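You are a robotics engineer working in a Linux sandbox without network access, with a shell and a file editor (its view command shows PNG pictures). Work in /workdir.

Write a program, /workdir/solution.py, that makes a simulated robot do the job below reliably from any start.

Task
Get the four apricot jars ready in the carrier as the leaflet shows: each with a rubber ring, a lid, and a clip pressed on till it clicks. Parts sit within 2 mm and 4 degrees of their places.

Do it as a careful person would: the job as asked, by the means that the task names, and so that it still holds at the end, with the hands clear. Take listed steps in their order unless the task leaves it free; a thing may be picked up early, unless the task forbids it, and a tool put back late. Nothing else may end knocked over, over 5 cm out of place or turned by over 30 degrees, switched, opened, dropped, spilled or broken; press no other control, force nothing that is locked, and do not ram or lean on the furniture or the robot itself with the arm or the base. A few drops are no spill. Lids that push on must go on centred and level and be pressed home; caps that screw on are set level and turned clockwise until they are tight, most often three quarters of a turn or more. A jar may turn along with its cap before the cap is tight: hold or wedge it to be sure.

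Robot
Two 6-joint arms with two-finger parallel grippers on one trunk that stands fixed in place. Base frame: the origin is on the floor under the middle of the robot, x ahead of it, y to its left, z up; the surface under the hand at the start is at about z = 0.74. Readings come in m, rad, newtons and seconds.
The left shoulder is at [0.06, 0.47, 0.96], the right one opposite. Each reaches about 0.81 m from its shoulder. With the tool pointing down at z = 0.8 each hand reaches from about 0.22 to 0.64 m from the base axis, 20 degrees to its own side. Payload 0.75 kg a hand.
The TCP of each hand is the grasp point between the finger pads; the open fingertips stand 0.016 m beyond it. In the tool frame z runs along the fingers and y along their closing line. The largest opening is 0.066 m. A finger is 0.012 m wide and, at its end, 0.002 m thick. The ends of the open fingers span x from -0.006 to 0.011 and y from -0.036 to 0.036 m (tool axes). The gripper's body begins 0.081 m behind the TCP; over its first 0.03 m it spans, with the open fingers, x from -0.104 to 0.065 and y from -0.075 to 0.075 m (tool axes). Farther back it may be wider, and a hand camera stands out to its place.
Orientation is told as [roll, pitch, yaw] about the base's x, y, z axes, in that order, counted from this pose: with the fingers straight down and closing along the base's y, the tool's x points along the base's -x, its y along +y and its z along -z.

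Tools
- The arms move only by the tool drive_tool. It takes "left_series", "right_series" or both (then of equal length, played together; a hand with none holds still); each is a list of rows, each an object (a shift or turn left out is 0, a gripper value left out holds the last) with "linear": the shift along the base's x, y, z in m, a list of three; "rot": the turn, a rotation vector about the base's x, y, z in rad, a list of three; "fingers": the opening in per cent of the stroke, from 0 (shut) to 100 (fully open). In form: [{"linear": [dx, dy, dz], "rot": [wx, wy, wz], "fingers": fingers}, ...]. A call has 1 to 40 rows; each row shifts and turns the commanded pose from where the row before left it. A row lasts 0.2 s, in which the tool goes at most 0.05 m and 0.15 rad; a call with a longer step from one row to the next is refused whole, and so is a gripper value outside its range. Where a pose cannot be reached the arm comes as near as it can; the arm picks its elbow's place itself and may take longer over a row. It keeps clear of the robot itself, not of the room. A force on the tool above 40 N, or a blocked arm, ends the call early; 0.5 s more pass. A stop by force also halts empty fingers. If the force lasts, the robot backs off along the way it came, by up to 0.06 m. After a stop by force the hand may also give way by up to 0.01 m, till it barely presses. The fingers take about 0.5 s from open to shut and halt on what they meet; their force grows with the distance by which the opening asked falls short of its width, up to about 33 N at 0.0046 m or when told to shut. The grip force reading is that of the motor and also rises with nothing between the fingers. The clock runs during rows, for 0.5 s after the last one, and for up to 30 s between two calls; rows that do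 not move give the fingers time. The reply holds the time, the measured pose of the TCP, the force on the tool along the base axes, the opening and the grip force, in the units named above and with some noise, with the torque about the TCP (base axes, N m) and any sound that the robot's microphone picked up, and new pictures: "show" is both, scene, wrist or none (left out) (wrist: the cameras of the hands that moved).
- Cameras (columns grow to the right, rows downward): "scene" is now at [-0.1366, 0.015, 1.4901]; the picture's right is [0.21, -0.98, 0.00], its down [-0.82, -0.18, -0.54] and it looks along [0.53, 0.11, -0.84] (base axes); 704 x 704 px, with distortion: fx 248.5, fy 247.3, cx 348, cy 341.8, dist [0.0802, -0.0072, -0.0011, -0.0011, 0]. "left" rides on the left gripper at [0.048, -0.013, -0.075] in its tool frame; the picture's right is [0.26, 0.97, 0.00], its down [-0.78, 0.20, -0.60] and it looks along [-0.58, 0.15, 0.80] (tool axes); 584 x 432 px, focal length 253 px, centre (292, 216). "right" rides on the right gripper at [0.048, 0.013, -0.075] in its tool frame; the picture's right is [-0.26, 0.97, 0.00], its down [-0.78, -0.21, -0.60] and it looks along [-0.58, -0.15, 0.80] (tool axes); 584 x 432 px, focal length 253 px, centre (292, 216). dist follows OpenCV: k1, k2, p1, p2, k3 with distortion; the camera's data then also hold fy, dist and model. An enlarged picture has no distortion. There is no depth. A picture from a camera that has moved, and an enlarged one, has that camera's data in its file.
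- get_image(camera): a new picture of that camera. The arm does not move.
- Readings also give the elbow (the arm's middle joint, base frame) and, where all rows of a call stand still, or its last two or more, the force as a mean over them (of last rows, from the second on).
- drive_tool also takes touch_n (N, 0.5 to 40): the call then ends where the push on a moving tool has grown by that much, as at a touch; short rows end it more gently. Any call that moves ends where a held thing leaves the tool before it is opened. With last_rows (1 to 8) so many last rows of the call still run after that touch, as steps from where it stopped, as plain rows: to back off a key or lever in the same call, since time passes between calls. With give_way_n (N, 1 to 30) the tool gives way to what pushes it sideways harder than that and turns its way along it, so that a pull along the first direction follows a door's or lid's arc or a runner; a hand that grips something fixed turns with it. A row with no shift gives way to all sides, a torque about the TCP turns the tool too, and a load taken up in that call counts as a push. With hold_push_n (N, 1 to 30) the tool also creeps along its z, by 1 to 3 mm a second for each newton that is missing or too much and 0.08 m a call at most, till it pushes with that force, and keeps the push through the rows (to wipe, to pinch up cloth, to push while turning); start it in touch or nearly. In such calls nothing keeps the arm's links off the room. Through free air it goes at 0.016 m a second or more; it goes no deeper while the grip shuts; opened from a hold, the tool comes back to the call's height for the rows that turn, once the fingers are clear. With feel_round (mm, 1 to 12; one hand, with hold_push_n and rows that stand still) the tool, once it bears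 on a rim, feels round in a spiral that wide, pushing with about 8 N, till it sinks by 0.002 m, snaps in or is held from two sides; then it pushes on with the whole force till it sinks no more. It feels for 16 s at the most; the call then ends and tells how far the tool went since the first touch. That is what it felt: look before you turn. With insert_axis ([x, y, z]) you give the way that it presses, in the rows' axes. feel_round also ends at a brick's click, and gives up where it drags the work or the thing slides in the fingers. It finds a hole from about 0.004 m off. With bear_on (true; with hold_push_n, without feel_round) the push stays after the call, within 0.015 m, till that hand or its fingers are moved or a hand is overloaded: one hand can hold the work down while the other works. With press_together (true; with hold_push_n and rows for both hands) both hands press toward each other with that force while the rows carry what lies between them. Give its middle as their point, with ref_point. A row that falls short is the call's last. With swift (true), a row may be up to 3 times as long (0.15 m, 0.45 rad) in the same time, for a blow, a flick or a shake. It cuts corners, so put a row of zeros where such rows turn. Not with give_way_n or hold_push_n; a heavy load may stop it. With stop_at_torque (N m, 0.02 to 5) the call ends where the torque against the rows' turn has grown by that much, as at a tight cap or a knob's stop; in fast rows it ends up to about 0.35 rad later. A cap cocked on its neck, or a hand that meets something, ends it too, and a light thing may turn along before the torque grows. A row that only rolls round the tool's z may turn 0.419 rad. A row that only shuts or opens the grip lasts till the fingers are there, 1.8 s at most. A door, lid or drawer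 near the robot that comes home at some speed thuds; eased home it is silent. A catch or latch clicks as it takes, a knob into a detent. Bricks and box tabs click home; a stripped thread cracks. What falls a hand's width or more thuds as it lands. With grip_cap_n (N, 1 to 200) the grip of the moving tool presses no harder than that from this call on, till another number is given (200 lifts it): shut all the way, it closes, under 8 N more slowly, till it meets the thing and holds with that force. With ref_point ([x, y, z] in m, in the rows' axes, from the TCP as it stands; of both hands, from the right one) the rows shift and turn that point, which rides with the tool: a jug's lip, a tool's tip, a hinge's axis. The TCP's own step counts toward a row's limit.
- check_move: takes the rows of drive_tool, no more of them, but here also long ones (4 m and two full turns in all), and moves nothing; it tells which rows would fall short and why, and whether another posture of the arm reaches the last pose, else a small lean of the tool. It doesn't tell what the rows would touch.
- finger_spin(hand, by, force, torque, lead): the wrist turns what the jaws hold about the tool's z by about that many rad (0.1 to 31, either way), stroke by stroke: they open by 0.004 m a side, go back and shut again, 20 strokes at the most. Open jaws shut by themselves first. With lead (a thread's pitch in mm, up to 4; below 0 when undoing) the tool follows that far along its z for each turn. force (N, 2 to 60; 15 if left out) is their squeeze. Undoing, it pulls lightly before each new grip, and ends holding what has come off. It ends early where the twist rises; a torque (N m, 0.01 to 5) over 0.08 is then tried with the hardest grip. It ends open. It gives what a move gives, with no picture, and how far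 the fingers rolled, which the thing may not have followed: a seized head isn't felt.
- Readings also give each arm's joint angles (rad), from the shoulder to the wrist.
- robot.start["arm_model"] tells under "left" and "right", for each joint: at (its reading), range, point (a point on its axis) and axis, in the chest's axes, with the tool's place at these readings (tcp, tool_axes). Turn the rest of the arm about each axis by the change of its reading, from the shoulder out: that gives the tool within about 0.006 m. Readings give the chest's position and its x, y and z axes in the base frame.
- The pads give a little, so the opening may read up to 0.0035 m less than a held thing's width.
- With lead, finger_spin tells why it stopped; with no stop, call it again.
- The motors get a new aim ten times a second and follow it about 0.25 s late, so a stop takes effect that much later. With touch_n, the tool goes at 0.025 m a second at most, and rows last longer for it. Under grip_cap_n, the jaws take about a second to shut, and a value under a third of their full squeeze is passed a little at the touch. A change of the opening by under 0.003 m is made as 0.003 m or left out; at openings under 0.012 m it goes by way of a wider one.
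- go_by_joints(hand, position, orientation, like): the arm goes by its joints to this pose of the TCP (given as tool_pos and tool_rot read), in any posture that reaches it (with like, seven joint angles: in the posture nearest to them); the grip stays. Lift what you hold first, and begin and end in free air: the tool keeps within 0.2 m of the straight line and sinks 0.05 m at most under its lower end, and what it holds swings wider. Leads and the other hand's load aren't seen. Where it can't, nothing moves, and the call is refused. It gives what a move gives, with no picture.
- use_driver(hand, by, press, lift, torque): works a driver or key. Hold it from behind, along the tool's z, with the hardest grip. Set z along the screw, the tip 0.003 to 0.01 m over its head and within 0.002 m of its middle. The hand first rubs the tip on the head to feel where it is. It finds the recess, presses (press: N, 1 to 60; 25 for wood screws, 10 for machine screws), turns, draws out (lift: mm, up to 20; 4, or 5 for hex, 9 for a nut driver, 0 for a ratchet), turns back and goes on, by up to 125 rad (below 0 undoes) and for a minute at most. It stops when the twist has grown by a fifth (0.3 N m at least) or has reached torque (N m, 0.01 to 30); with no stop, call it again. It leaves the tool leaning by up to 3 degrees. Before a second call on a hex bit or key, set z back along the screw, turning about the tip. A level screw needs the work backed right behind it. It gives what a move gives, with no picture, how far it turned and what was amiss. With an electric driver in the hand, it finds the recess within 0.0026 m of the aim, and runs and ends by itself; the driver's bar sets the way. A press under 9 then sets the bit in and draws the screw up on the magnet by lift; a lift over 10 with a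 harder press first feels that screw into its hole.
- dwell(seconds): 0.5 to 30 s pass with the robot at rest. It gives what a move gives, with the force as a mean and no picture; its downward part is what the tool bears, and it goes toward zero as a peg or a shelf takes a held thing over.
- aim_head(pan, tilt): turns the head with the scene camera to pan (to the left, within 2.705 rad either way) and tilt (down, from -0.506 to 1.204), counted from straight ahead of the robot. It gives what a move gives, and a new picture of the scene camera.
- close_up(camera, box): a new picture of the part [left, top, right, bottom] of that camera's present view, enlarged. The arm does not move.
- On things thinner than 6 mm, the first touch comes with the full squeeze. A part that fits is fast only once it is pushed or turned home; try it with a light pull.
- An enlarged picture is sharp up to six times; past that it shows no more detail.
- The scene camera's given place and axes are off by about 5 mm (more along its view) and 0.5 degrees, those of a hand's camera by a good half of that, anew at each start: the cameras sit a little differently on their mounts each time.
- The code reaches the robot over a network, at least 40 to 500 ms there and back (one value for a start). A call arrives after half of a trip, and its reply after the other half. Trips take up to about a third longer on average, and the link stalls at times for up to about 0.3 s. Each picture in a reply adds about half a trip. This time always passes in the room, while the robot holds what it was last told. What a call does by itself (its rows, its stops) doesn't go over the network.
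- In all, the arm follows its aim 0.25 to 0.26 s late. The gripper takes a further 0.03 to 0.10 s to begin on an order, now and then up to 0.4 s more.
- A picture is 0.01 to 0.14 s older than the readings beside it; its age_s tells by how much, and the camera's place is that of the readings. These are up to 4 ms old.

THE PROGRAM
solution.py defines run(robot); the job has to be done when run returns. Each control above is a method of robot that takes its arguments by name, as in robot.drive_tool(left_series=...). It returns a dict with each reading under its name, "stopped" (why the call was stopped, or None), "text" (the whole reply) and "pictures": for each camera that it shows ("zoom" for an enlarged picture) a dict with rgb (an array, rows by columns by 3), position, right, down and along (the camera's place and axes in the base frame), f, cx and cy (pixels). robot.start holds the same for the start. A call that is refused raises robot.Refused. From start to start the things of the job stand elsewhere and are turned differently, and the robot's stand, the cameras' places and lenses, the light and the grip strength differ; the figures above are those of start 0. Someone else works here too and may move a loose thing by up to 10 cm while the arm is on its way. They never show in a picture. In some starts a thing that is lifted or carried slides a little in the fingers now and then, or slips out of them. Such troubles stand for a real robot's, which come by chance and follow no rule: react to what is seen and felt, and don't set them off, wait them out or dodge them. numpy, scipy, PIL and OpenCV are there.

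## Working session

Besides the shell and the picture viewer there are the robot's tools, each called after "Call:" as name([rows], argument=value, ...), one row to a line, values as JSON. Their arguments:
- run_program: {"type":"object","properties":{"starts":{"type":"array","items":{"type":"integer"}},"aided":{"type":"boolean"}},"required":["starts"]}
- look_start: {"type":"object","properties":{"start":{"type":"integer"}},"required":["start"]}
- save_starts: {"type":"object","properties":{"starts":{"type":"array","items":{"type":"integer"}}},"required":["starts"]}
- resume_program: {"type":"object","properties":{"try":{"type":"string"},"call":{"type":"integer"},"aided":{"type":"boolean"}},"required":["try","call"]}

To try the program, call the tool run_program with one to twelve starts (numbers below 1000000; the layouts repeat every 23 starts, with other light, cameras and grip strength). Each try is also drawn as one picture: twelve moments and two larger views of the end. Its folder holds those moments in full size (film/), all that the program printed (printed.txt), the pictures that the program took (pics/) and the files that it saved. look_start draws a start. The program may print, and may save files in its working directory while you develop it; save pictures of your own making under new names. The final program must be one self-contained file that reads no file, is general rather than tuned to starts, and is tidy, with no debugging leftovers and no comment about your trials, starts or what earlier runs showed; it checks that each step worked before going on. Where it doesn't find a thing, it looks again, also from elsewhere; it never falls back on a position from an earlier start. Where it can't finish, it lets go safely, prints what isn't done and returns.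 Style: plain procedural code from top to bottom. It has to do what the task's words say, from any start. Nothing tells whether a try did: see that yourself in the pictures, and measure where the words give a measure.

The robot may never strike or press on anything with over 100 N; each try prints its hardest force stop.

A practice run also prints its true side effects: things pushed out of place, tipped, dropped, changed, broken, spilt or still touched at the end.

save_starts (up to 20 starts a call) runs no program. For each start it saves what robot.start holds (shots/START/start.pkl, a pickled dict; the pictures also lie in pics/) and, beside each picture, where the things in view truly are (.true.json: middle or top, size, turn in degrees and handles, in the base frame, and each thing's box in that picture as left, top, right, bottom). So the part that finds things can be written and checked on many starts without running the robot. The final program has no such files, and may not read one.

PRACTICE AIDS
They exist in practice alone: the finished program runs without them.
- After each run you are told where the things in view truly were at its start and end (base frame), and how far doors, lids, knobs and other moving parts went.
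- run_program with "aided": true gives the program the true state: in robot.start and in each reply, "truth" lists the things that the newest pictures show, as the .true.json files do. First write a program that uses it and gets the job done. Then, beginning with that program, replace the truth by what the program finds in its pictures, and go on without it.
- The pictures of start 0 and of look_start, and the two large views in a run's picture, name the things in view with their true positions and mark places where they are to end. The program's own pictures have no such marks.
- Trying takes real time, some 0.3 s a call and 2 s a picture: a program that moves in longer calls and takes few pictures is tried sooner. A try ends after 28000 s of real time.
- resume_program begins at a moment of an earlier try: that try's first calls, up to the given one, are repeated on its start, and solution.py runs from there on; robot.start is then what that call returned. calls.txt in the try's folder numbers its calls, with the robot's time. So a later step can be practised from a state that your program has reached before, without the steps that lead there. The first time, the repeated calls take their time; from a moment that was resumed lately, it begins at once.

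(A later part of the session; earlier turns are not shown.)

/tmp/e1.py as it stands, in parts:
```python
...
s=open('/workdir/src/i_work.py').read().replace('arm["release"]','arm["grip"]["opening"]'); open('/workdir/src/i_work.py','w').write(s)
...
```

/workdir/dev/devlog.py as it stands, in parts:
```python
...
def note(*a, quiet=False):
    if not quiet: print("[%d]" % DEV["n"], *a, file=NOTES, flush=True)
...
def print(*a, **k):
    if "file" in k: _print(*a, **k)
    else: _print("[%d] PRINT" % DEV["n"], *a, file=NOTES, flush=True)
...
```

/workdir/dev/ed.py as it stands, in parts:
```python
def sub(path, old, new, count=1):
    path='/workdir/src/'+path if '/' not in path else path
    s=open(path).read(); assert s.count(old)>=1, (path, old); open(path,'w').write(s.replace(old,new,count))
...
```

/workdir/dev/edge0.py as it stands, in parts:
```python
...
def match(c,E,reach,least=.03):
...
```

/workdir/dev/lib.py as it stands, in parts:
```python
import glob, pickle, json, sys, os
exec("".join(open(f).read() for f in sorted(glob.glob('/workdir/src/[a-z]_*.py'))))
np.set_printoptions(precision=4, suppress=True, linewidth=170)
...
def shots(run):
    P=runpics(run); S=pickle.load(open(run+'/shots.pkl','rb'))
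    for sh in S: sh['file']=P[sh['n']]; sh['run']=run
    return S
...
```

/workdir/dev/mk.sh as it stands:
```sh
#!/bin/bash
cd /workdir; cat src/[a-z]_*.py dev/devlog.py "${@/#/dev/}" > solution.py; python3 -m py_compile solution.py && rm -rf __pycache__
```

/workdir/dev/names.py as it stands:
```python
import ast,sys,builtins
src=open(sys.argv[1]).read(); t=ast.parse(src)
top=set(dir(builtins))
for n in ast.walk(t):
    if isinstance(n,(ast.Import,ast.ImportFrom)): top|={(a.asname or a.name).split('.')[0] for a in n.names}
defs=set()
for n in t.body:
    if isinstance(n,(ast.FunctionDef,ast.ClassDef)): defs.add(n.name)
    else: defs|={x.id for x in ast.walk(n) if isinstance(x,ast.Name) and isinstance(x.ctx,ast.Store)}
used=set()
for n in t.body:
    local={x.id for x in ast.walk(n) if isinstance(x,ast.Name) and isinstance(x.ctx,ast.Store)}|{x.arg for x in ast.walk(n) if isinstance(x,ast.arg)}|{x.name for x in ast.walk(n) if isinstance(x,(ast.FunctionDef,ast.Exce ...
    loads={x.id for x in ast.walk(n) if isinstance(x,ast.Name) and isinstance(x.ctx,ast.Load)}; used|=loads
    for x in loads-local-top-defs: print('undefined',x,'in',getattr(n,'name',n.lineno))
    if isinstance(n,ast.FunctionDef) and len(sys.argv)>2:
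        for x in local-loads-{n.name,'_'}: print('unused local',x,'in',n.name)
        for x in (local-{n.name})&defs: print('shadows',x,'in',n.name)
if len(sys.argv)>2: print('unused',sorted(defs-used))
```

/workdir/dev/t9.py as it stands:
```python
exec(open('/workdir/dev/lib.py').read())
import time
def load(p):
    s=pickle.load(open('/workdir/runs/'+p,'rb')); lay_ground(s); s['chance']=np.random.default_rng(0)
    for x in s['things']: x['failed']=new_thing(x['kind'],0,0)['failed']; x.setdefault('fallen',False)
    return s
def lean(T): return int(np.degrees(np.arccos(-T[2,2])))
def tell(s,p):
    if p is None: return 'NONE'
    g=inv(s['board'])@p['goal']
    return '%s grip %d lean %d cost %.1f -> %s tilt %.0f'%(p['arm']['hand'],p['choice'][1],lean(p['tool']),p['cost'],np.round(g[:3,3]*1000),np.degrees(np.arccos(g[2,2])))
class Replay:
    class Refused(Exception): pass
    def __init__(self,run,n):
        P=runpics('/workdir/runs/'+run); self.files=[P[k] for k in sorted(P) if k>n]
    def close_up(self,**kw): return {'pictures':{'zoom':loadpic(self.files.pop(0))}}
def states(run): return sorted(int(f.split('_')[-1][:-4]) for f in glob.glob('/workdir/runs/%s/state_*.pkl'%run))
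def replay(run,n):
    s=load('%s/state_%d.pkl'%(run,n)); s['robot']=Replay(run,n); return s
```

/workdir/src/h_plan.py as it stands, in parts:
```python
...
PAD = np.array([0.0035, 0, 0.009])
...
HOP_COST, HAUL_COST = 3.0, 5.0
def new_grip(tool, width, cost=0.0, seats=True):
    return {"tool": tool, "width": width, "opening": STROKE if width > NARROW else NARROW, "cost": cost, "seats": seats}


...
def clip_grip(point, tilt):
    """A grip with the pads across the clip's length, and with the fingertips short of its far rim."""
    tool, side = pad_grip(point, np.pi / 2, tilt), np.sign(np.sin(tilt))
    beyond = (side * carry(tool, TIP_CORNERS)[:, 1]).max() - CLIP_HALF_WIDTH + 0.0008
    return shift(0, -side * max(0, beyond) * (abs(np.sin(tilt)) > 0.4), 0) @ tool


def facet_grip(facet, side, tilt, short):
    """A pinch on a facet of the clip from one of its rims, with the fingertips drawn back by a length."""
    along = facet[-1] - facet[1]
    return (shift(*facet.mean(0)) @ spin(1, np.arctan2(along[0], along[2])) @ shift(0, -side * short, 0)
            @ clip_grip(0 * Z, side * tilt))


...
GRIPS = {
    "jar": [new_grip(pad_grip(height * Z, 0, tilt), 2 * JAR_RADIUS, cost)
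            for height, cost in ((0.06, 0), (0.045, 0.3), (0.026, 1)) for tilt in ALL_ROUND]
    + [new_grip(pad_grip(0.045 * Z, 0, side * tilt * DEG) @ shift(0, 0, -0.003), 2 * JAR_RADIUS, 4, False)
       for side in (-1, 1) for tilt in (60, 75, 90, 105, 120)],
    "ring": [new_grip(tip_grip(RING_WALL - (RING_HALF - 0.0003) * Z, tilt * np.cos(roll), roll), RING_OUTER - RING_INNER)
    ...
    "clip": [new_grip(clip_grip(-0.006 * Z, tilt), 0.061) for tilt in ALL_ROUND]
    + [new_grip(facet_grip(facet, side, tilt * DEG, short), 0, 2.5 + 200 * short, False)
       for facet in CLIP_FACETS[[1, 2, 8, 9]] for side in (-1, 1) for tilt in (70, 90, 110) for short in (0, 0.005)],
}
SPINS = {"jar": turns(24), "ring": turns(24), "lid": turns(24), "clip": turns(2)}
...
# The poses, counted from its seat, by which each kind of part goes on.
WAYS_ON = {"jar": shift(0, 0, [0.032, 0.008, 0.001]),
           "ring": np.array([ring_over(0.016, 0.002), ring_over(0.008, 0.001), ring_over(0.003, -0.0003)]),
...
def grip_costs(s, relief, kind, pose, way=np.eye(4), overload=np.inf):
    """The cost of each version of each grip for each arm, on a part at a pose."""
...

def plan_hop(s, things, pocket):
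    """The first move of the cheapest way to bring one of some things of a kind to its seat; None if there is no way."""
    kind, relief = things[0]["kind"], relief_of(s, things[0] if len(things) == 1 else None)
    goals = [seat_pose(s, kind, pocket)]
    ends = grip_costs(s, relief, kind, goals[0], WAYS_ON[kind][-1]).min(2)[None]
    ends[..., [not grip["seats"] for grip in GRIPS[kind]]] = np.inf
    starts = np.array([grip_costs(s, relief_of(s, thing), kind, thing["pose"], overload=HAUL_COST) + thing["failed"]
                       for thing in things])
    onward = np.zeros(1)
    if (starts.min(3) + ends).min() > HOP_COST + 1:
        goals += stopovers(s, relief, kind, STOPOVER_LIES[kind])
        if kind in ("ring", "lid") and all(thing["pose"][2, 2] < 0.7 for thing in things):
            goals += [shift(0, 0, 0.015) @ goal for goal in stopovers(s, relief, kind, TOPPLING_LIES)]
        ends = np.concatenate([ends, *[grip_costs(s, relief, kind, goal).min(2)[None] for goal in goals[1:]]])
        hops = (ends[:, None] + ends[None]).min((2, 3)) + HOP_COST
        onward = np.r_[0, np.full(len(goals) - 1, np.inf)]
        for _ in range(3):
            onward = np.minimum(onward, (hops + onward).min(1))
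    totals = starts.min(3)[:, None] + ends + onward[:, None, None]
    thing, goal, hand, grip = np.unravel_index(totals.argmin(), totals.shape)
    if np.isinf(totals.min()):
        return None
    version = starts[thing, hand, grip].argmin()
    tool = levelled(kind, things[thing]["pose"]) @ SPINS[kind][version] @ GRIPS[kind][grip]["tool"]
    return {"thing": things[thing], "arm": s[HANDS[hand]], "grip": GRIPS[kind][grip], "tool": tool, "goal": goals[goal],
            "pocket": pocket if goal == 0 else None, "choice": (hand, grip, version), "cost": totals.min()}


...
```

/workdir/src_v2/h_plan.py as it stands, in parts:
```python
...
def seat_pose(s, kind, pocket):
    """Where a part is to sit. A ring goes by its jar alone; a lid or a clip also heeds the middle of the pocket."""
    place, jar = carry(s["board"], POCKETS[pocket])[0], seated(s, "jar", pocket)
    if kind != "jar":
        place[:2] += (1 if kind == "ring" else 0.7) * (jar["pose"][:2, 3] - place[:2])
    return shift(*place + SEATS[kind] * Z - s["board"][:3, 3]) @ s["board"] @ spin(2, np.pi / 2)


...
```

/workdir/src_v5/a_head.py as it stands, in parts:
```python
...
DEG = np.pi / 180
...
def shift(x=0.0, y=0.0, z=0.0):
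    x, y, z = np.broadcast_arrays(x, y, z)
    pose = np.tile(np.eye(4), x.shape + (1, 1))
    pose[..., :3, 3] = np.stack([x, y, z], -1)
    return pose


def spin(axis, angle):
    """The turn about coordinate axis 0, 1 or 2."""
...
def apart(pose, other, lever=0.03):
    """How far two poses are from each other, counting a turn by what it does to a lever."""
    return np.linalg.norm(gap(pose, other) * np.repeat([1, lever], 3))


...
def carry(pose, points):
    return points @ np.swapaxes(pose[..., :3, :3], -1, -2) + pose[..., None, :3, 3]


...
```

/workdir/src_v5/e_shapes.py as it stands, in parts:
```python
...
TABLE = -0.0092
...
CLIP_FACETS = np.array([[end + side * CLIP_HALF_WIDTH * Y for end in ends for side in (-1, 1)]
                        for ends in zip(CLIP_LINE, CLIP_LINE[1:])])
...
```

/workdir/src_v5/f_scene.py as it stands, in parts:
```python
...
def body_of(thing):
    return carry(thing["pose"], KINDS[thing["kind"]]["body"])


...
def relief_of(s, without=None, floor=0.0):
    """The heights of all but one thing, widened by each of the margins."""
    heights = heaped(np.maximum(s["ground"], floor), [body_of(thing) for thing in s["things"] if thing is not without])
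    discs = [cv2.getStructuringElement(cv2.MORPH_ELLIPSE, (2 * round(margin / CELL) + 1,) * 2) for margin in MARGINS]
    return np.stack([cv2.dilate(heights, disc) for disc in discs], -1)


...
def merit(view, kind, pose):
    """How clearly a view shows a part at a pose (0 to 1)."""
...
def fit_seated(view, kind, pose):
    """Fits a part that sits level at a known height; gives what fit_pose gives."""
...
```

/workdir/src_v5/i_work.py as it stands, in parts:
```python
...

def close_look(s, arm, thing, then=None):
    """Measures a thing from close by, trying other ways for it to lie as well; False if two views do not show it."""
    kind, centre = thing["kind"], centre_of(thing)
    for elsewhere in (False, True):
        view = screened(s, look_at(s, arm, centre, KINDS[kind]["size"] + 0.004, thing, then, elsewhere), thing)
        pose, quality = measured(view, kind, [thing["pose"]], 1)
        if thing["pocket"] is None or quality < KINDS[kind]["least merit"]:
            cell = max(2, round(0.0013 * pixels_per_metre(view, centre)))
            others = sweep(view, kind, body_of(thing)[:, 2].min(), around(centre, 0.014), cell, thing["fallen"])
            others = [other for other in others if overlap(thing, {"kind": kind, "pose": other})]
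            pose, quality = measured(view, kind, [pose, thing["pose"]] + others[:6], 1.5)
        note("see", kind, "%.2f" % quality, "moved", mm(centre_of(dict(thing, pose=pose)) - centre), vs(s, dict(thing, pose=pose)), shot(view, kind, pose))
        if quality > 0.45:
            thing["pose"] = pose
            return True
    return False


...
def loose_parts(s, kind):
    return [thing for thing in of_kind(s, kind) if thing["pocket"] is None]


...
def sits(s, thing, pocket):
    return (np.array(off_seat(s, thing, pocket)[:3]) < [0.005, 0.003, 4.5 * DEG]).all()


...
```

View /tmp/a.png

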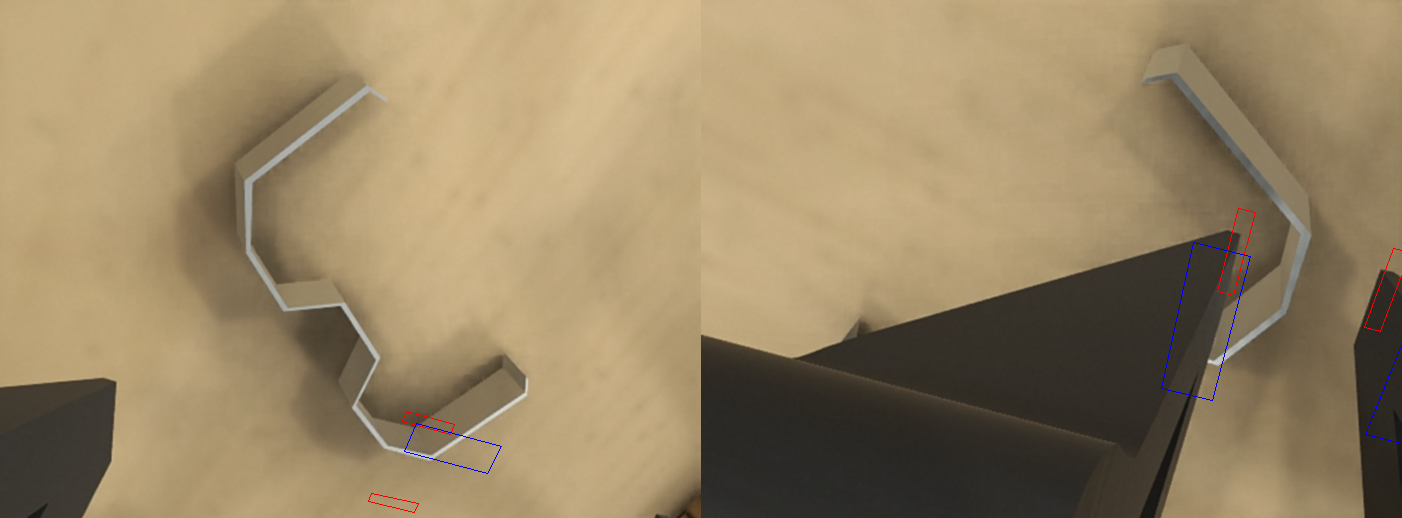

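```bash
cd /workdir && python3 - <<'E'
exec(open('/workdir/dev/ed.py').read())
sub('h_plan.py','''def facet_grip(facet, side, tilt, short):
    """A pinch on a facet of the clip from one of its rims, with the fingertips drawn back by a length."""
    along = facet[-1] - facet[1]
    return (shift(*facet.mean(0)) @ spin(1, np.arctan2(along[0], along[2])) @ shift(0, -side * short, 0)
            @ clip_grip(0 * Z, side * tilt))
''','''def facet_grip(facet, aside, side, tilt, short):
    """A pinch from one of the clip's rims, to one side of a facet's middle, with the fingertips drawn back a little."""
    along = facet[-1] - facet[1]
    return (shift(*facet.mean(0)) @ spin(1, np.arctan2(along[0], along[2])) @ shift(0, -side * short, aside)
            @ clip_grip(0 * Z, side * tilt))
''')
sub('h_plan.py','''    + [new_grip(facet_grip(facet, side, tilt * DEG, short), 0, 2.5 + 200 * short, False)
       for facet in CLIP_FACETS[[1, 2, 8, 9]] for side in (-1, 1) for tilt in (70, 90, 110) for short in (0, 0.005)],
''','''    + [new_grip(facet_grip(CLIP_FACETS[facet], aside, side, tilt * DEG, short), 0, cost + 200 * short, False)
       for facet, aside, cost in ((1, 0, 2.5), (2, 0.0015, 4.5), (8, -0.0015, 4.5), (9, 0, 2.5))
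       for side in (-1, 1) for tilt in (70, 90, 110) for short in (0, 0.005)],
''')
sub('h_plan.py','''def plan_hop(s, things, pocket):''','''def start_costs(s, thing):
    """The cost of each grip on a thing as it lies. One that is measured as sunk into the table is taken to lie on it."""
    sunk = max(0, s["board"][2, 3] + TABLE - body_of(thing)[:, 2].min())
    pose = shift(0, 0, sunk) @ thing["pose"]
    return grip_costs(s, relief_of(s, thing), thing["kind"], pose, overload=HAUL_COST) + thing["failed"]


def plan_hop(s, things, pocket):''')
sub('h_plan.py','''    starts = np.array([grip_costs(s, relief_of(s, thing), kind, thing["pose"], overload=HAUL_COST) + thing["failed"]
                       for thing in things])
''','''    starts = np.array([start_costs(s, thing) for thing in things])
''')
sub('h_plan.py','shift(0, 0, [0.032, 0.008, 0.001])','shift(0, 0, [0.032, 0.008, 0.0015])')
sub('i_work.py','''        note("see", kind,''','''        if kind == "ring" and thing["pocket"] is not None:
            pose = untilted(s, view, dict(thing, pose=pose), quality)
        note("see", kind,''')
sub('i_work.py','''def close_look(s, arm, thing, then=None):''','''def untilted(s, view, ring, quality):
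    """A ring's pose on its jar. The lip hides the far side of a ring that sits flat, which can make it seem tilted."""
    flat = fit_seated(view, "ring", seat_pose(s, "ring", ring["pocket"]))[0]
    misled = not sits(s, ring, ring["pocket"]) and merit(view, "ring", flat) > max(0.46, quality - 0.2)
    return flat if misled else ring["pose"]


def close_look(s, arm, thing, then=None):''')
E
cat > /tmp/t.py <<'E'
exec(open('/workdir/dev/t9.py').read())
for k in (44,52,56,64):
    g=GRIPS['clip'][k]; print(k, carry(g['tool'],PAD[None])*1000, g['cost'])
n=[k for k in states('042_start111') if k<809][-1]; s=load('042_start111/state_%d.pkl'%n)
S=shots('/workdir/runs/042_start111'); sh=[x for x in S if x['n']==804][0]
x=min(loose_parts(s,'clip'),key=lambda t:apart(t['pose'],sh['pose'],0)); x['pose']=sh['pose']
print(tell(s,plan_hop(s,[x],2)))
E
python3 /tmp/t.py
```

```text
44 [[-24.8482   2.6891   5.8476]] 4.5
52 [[-24.8482  -1.2      5.8476]] 4.5
56 [[24.8482  2.6891  5.8476]] 4.5
64 [[24.8482 -1.2     5.8476]] 4.5
left grip 14 lean 45 cost 1.1 -> [-44. -45. 112.] tilt 0
```

```bash
cd /workdir && cat > dev/final.py <<'E'
import glob, re
text = "".join(open(f).read() for f in sorted(glob.glob('/workdir/src/[a-z]_*.py')))
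lines = [l.rstrip() for l in text.split("\n") if not re.match(r"\s*note\(", l)]
text = "\n".join(lines)
text = re.sub(r"\n+(# -{20})", r"\n\n\n\1", text)
text = re.sub(r"\n{4,}", "\n\n\n", text).rstrip() + "\n"
compile(text, "solution.py", "exec")
open('/workdir/solution.py', 'w').write(text)
for i, l in enumerate(text.split("\n"), 1):
    if len(l) > 120: print(i, len(l), l)
print(text.count("\n"), "lines")
E
python3 dev/final.py; python3 dev/names.py solution.py x | grep -v shadows
```

```text
484 121     index = np.flatnonzero(((at > 3) & (at < view["size"] - 3)).all(1) & (view["hidden"][pixel[:, 1], pixel[:, 0]] == 0))
615 130     pictures = [command(s, "close_up", camera="scene", box=[float(v) for v in (x, top, x + side, top + side)])["pictures"]["zoom"]
618 122     firsts, lasts = [np.array([(k * np.array(p["rgb"].shape[1::-1]) - [p["cx"], p["cy"]]) * f / p["f"] for p in pictures])
668 121 BLOCKS = [np.array([x, y, BLOCK_HALF[2]]) for x, y in ((-0.085, 0.16), (-0.085, 0.235), (-0.085, 0.31), (-0.06, -0.165))]
675 122     rim = np.vstack([circle_edge(POCKET_INNER, POCKET_DEPTH, LIGHTER), circle_edge(POCKET_OUTER, POCKET_DEPTH, -LIGHTER)])
693 125     return np.vstack([plate[np.linalg.norm(plate[:, :2], 4, axis=1) < CARRIER_HALF], *[wall + pocket for pocket in POCKETS]])
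699 122                       *[box_body(block, BLOCK_HALF) for block in BLOCKS], *[box_body(rail, RAIL_HALF) for rail in RAILS]])
704 124 LEAFLET_CORNERS = np.array([[0, y * LEAFLET_HALF_WIDTH, z * LEAFLET_HEIGHT] for y, z in ((1, 0), (-1, 0), (-1, 1), (1, 1))])
731 127     return np.vstack([*flank_edges(eye, FRUIT_RADIUS, 0.008, 0.066, -WARMER), *flank_edges(eye, JAR_RADIUS, 0.008, 0.068, ANY),
736 129                       circle_edge(LIP_RADIUS, JAR_HEIGHT, ANY, near | above), circle_edge(MOUTH_RADIUS, JAR_HEIGHT, ANY, above)])
752 127     return np.vstack([circle_edge(LID_RADIUS, LID_HEIGHT, ANY, near | above), circle_edge(LID_FOLD, 0.0014, ANY, near & above),
762 123     folds = [line_edge(point - CLIP_HALF_WIDTH * Y, point + CLIP_HALF_WIDTH * Y, X + Z, ANY, 0.004) for point in CLIP_LINE]
781 122     line = np.vstack([np.linspace(a, b, int(np.linalg.norm(b - a) / CELL) + 2) for a, b in zip(CLIP_LINE, CLIP_LINE[1:])])
829 122     return np.array([[x, y, z] for x, z in rim for y in np.linspace(-half_width, half_width, half_width // 8 + 1)]) / 1000
883 126     return np.vstack([(world[..., 2:] - relief[cells_of(world)]).min(1) for world in (carry(part, points) for part in parts)])
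939 130         board, _, share, _ = fit_pose([stitched_view(s, carry(board, SURVEYED))], board_shape, board, spread, (4, 3, 2, 1.5, 1.5))
997 122              if busy[max(0, y - side // 4):y + side * 5 // 4, max(0, x - side // 4):x + side * 5 // 4].sum() > 0.7 * side]
1005 121                 row, column = [np.clip(at + pad - side // 2, 0, size - 1) for at, size in zip(places, windows.shape[1:])]
1008 135             found += [(best[row, column], shift(*point_at(view, (tile + [column, row] + 0.5) * cell, lift)) @ lies[which[row, column]])
1031 129     return [score_poses(view, edges, pose[None], cell)[0] if 8 * len(edges) > len(outline) else 0 for edges in (outline, across)]
1075 124     guesses = [pose for pose in sweep(view, kind, s["board"][2, 3], region, cell, fallen) if surveyed(s, pose[:3, 3])][:600]
1094 132     """Whether an eye is on a jar's side of the plane that parts it from a subject, which is not the jar's own ring, lid or clip."""
1104 124                          if (centre_of(jar) - eye) @ axis > 0.06 and (subject is None or stands_before(jar, subject, eye))])
1190 136     spots = [np.array([s["board"][0, 3] - x, y, s["board"][2, 3] + TABLE]) for x in (0.18, 0.215) for y in np.arange(-0.28, 0.29, 0.07)]
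1192 122     return sorted([spot for spot in spots if (sample(edges, project(view, spot + patch)[None] / 2) > 100).mean() < 0.005],
1204 138     carrier = [0.066 * spokes(16) + pocket for pocket in POCKETS] + [0.037 * spokes(16) + pocket + POCKET_DEPTH * Z for pocket in POCKETS]
1295 122     """Takes a load round the carrier, as far as the arm reaches, until the way to a tool pose does not lead across it."""
1297 129     first, last = [np.arctan2(place[1], -place[0]) for pose in (start, tool) for place in [(pose @ arm["hold"])[:3, 3] - middle]]
1302 125         place = middle + 0.16 * np.array([-np.cos(angle), np.sin(angle), 0]) + (start @ arm["hold"] - s["carrier"])[2, 3] * Z
1360 125     which, swing, tilt, roll, distance = grid(range(len(points)), np.arange(-75, 76, 25) * DEG, np.arange(-15, 76, 15) * DEG,
1407 134     q, gaze = looking_postures(s, arm, carry(s["board"], np.array([[-0.03, side * y, 0] for y in (0, 0.1, 0.2)])), (0.22, 0.28), 0.02)
1416 138         board = search_pose(view, board_shape, s["board"], view["pose"][:3, 3], np.array([0.002] * 3 + [0.055] * 3), (5, 3, 2), 2000, 200)
1424 136         sightings = reaches and [sight_board(s, screened(s, dict(view, pose=tool_at(arm, view["q"]) @ mount(arm))), s["board"], reaches)
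1479 121     "ring": [new_grip(tip_grip(RING_WALL - (RING_HALF - 0.0003) * Z, tilt * np.cos(roll), roll), RING_OUTER - RING_INNER)
1501 123     return shift(0, forward, JAR_HEIGHT - FLANGE_TOP + height) @ shift(*RING_WALL) @ spin(0, -8 * DEG) @ shift(*-RING_WALL)
1529 122         costs[at] += np.where(clearance(relief, tools[at], hand_body(opening)) > -0.0012, 0, [np.inf, 2.5, 0.6, 0]).sum(1)
1568 121     """The cost of each grip on a thing as it lies. One that is measured as sunk into the table is taken to lie on it."""
1624 122 GIVES = {"jar": (STIFF_SEARCH, (0.5, 0.3, 0.3, 3, 6, 3)), "ring": ((1, 1, 1, 80, 80, 80), (0.3, 0.3, 0.1, 100, 100, 100)),
1688 121     """Measures a thing once more from the hand over it. It is taken to lie as before, unless the view says otherwise."""
1792 131     if not (land(s, arm, hover_over(plan), PAD, 0.001, 0.002) and land(s, arm, lifted(plan["tool"], -depth), PAD, 0.0008, 0.0011)):
1838 125     costs = tool_costs(arm, relief, shift(0, 0, 0.002) @ ways[:, -1] @ inv(arm["hold"]), arm["grip"]["opening"], burden(arm))
1853 123         points = [around(carry(way[0], model["centre"])[0], model["size"] + 0.004)] + [around(goal[:3, 3], 0.038)] * on_jar
1907 121     """Presses the held clip onto its jar; True if it clicks. Where a hook catches on the lid, it goes a little aside."""
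1932 122     """Pinches a jar and the parts on it flush, shifts them to the middle of their pocket and turns them back by an angle.
2045 122     return thing["kind"] in ("ring", "lid") and (np.array(off_seat(s, thing, pocket)[:3]) < [0.01, 0.013, 25 * DEG]).all()
2134 121     """Takes step after step. After a mishap the hands are emptied first; if even that fails time after time, it ends."""
2191 lines
unused local eye in carrier_shape
unused local eye in leaflet_shape
unused local s in measure_hold
unused local None in press_home
unused ['run']
```

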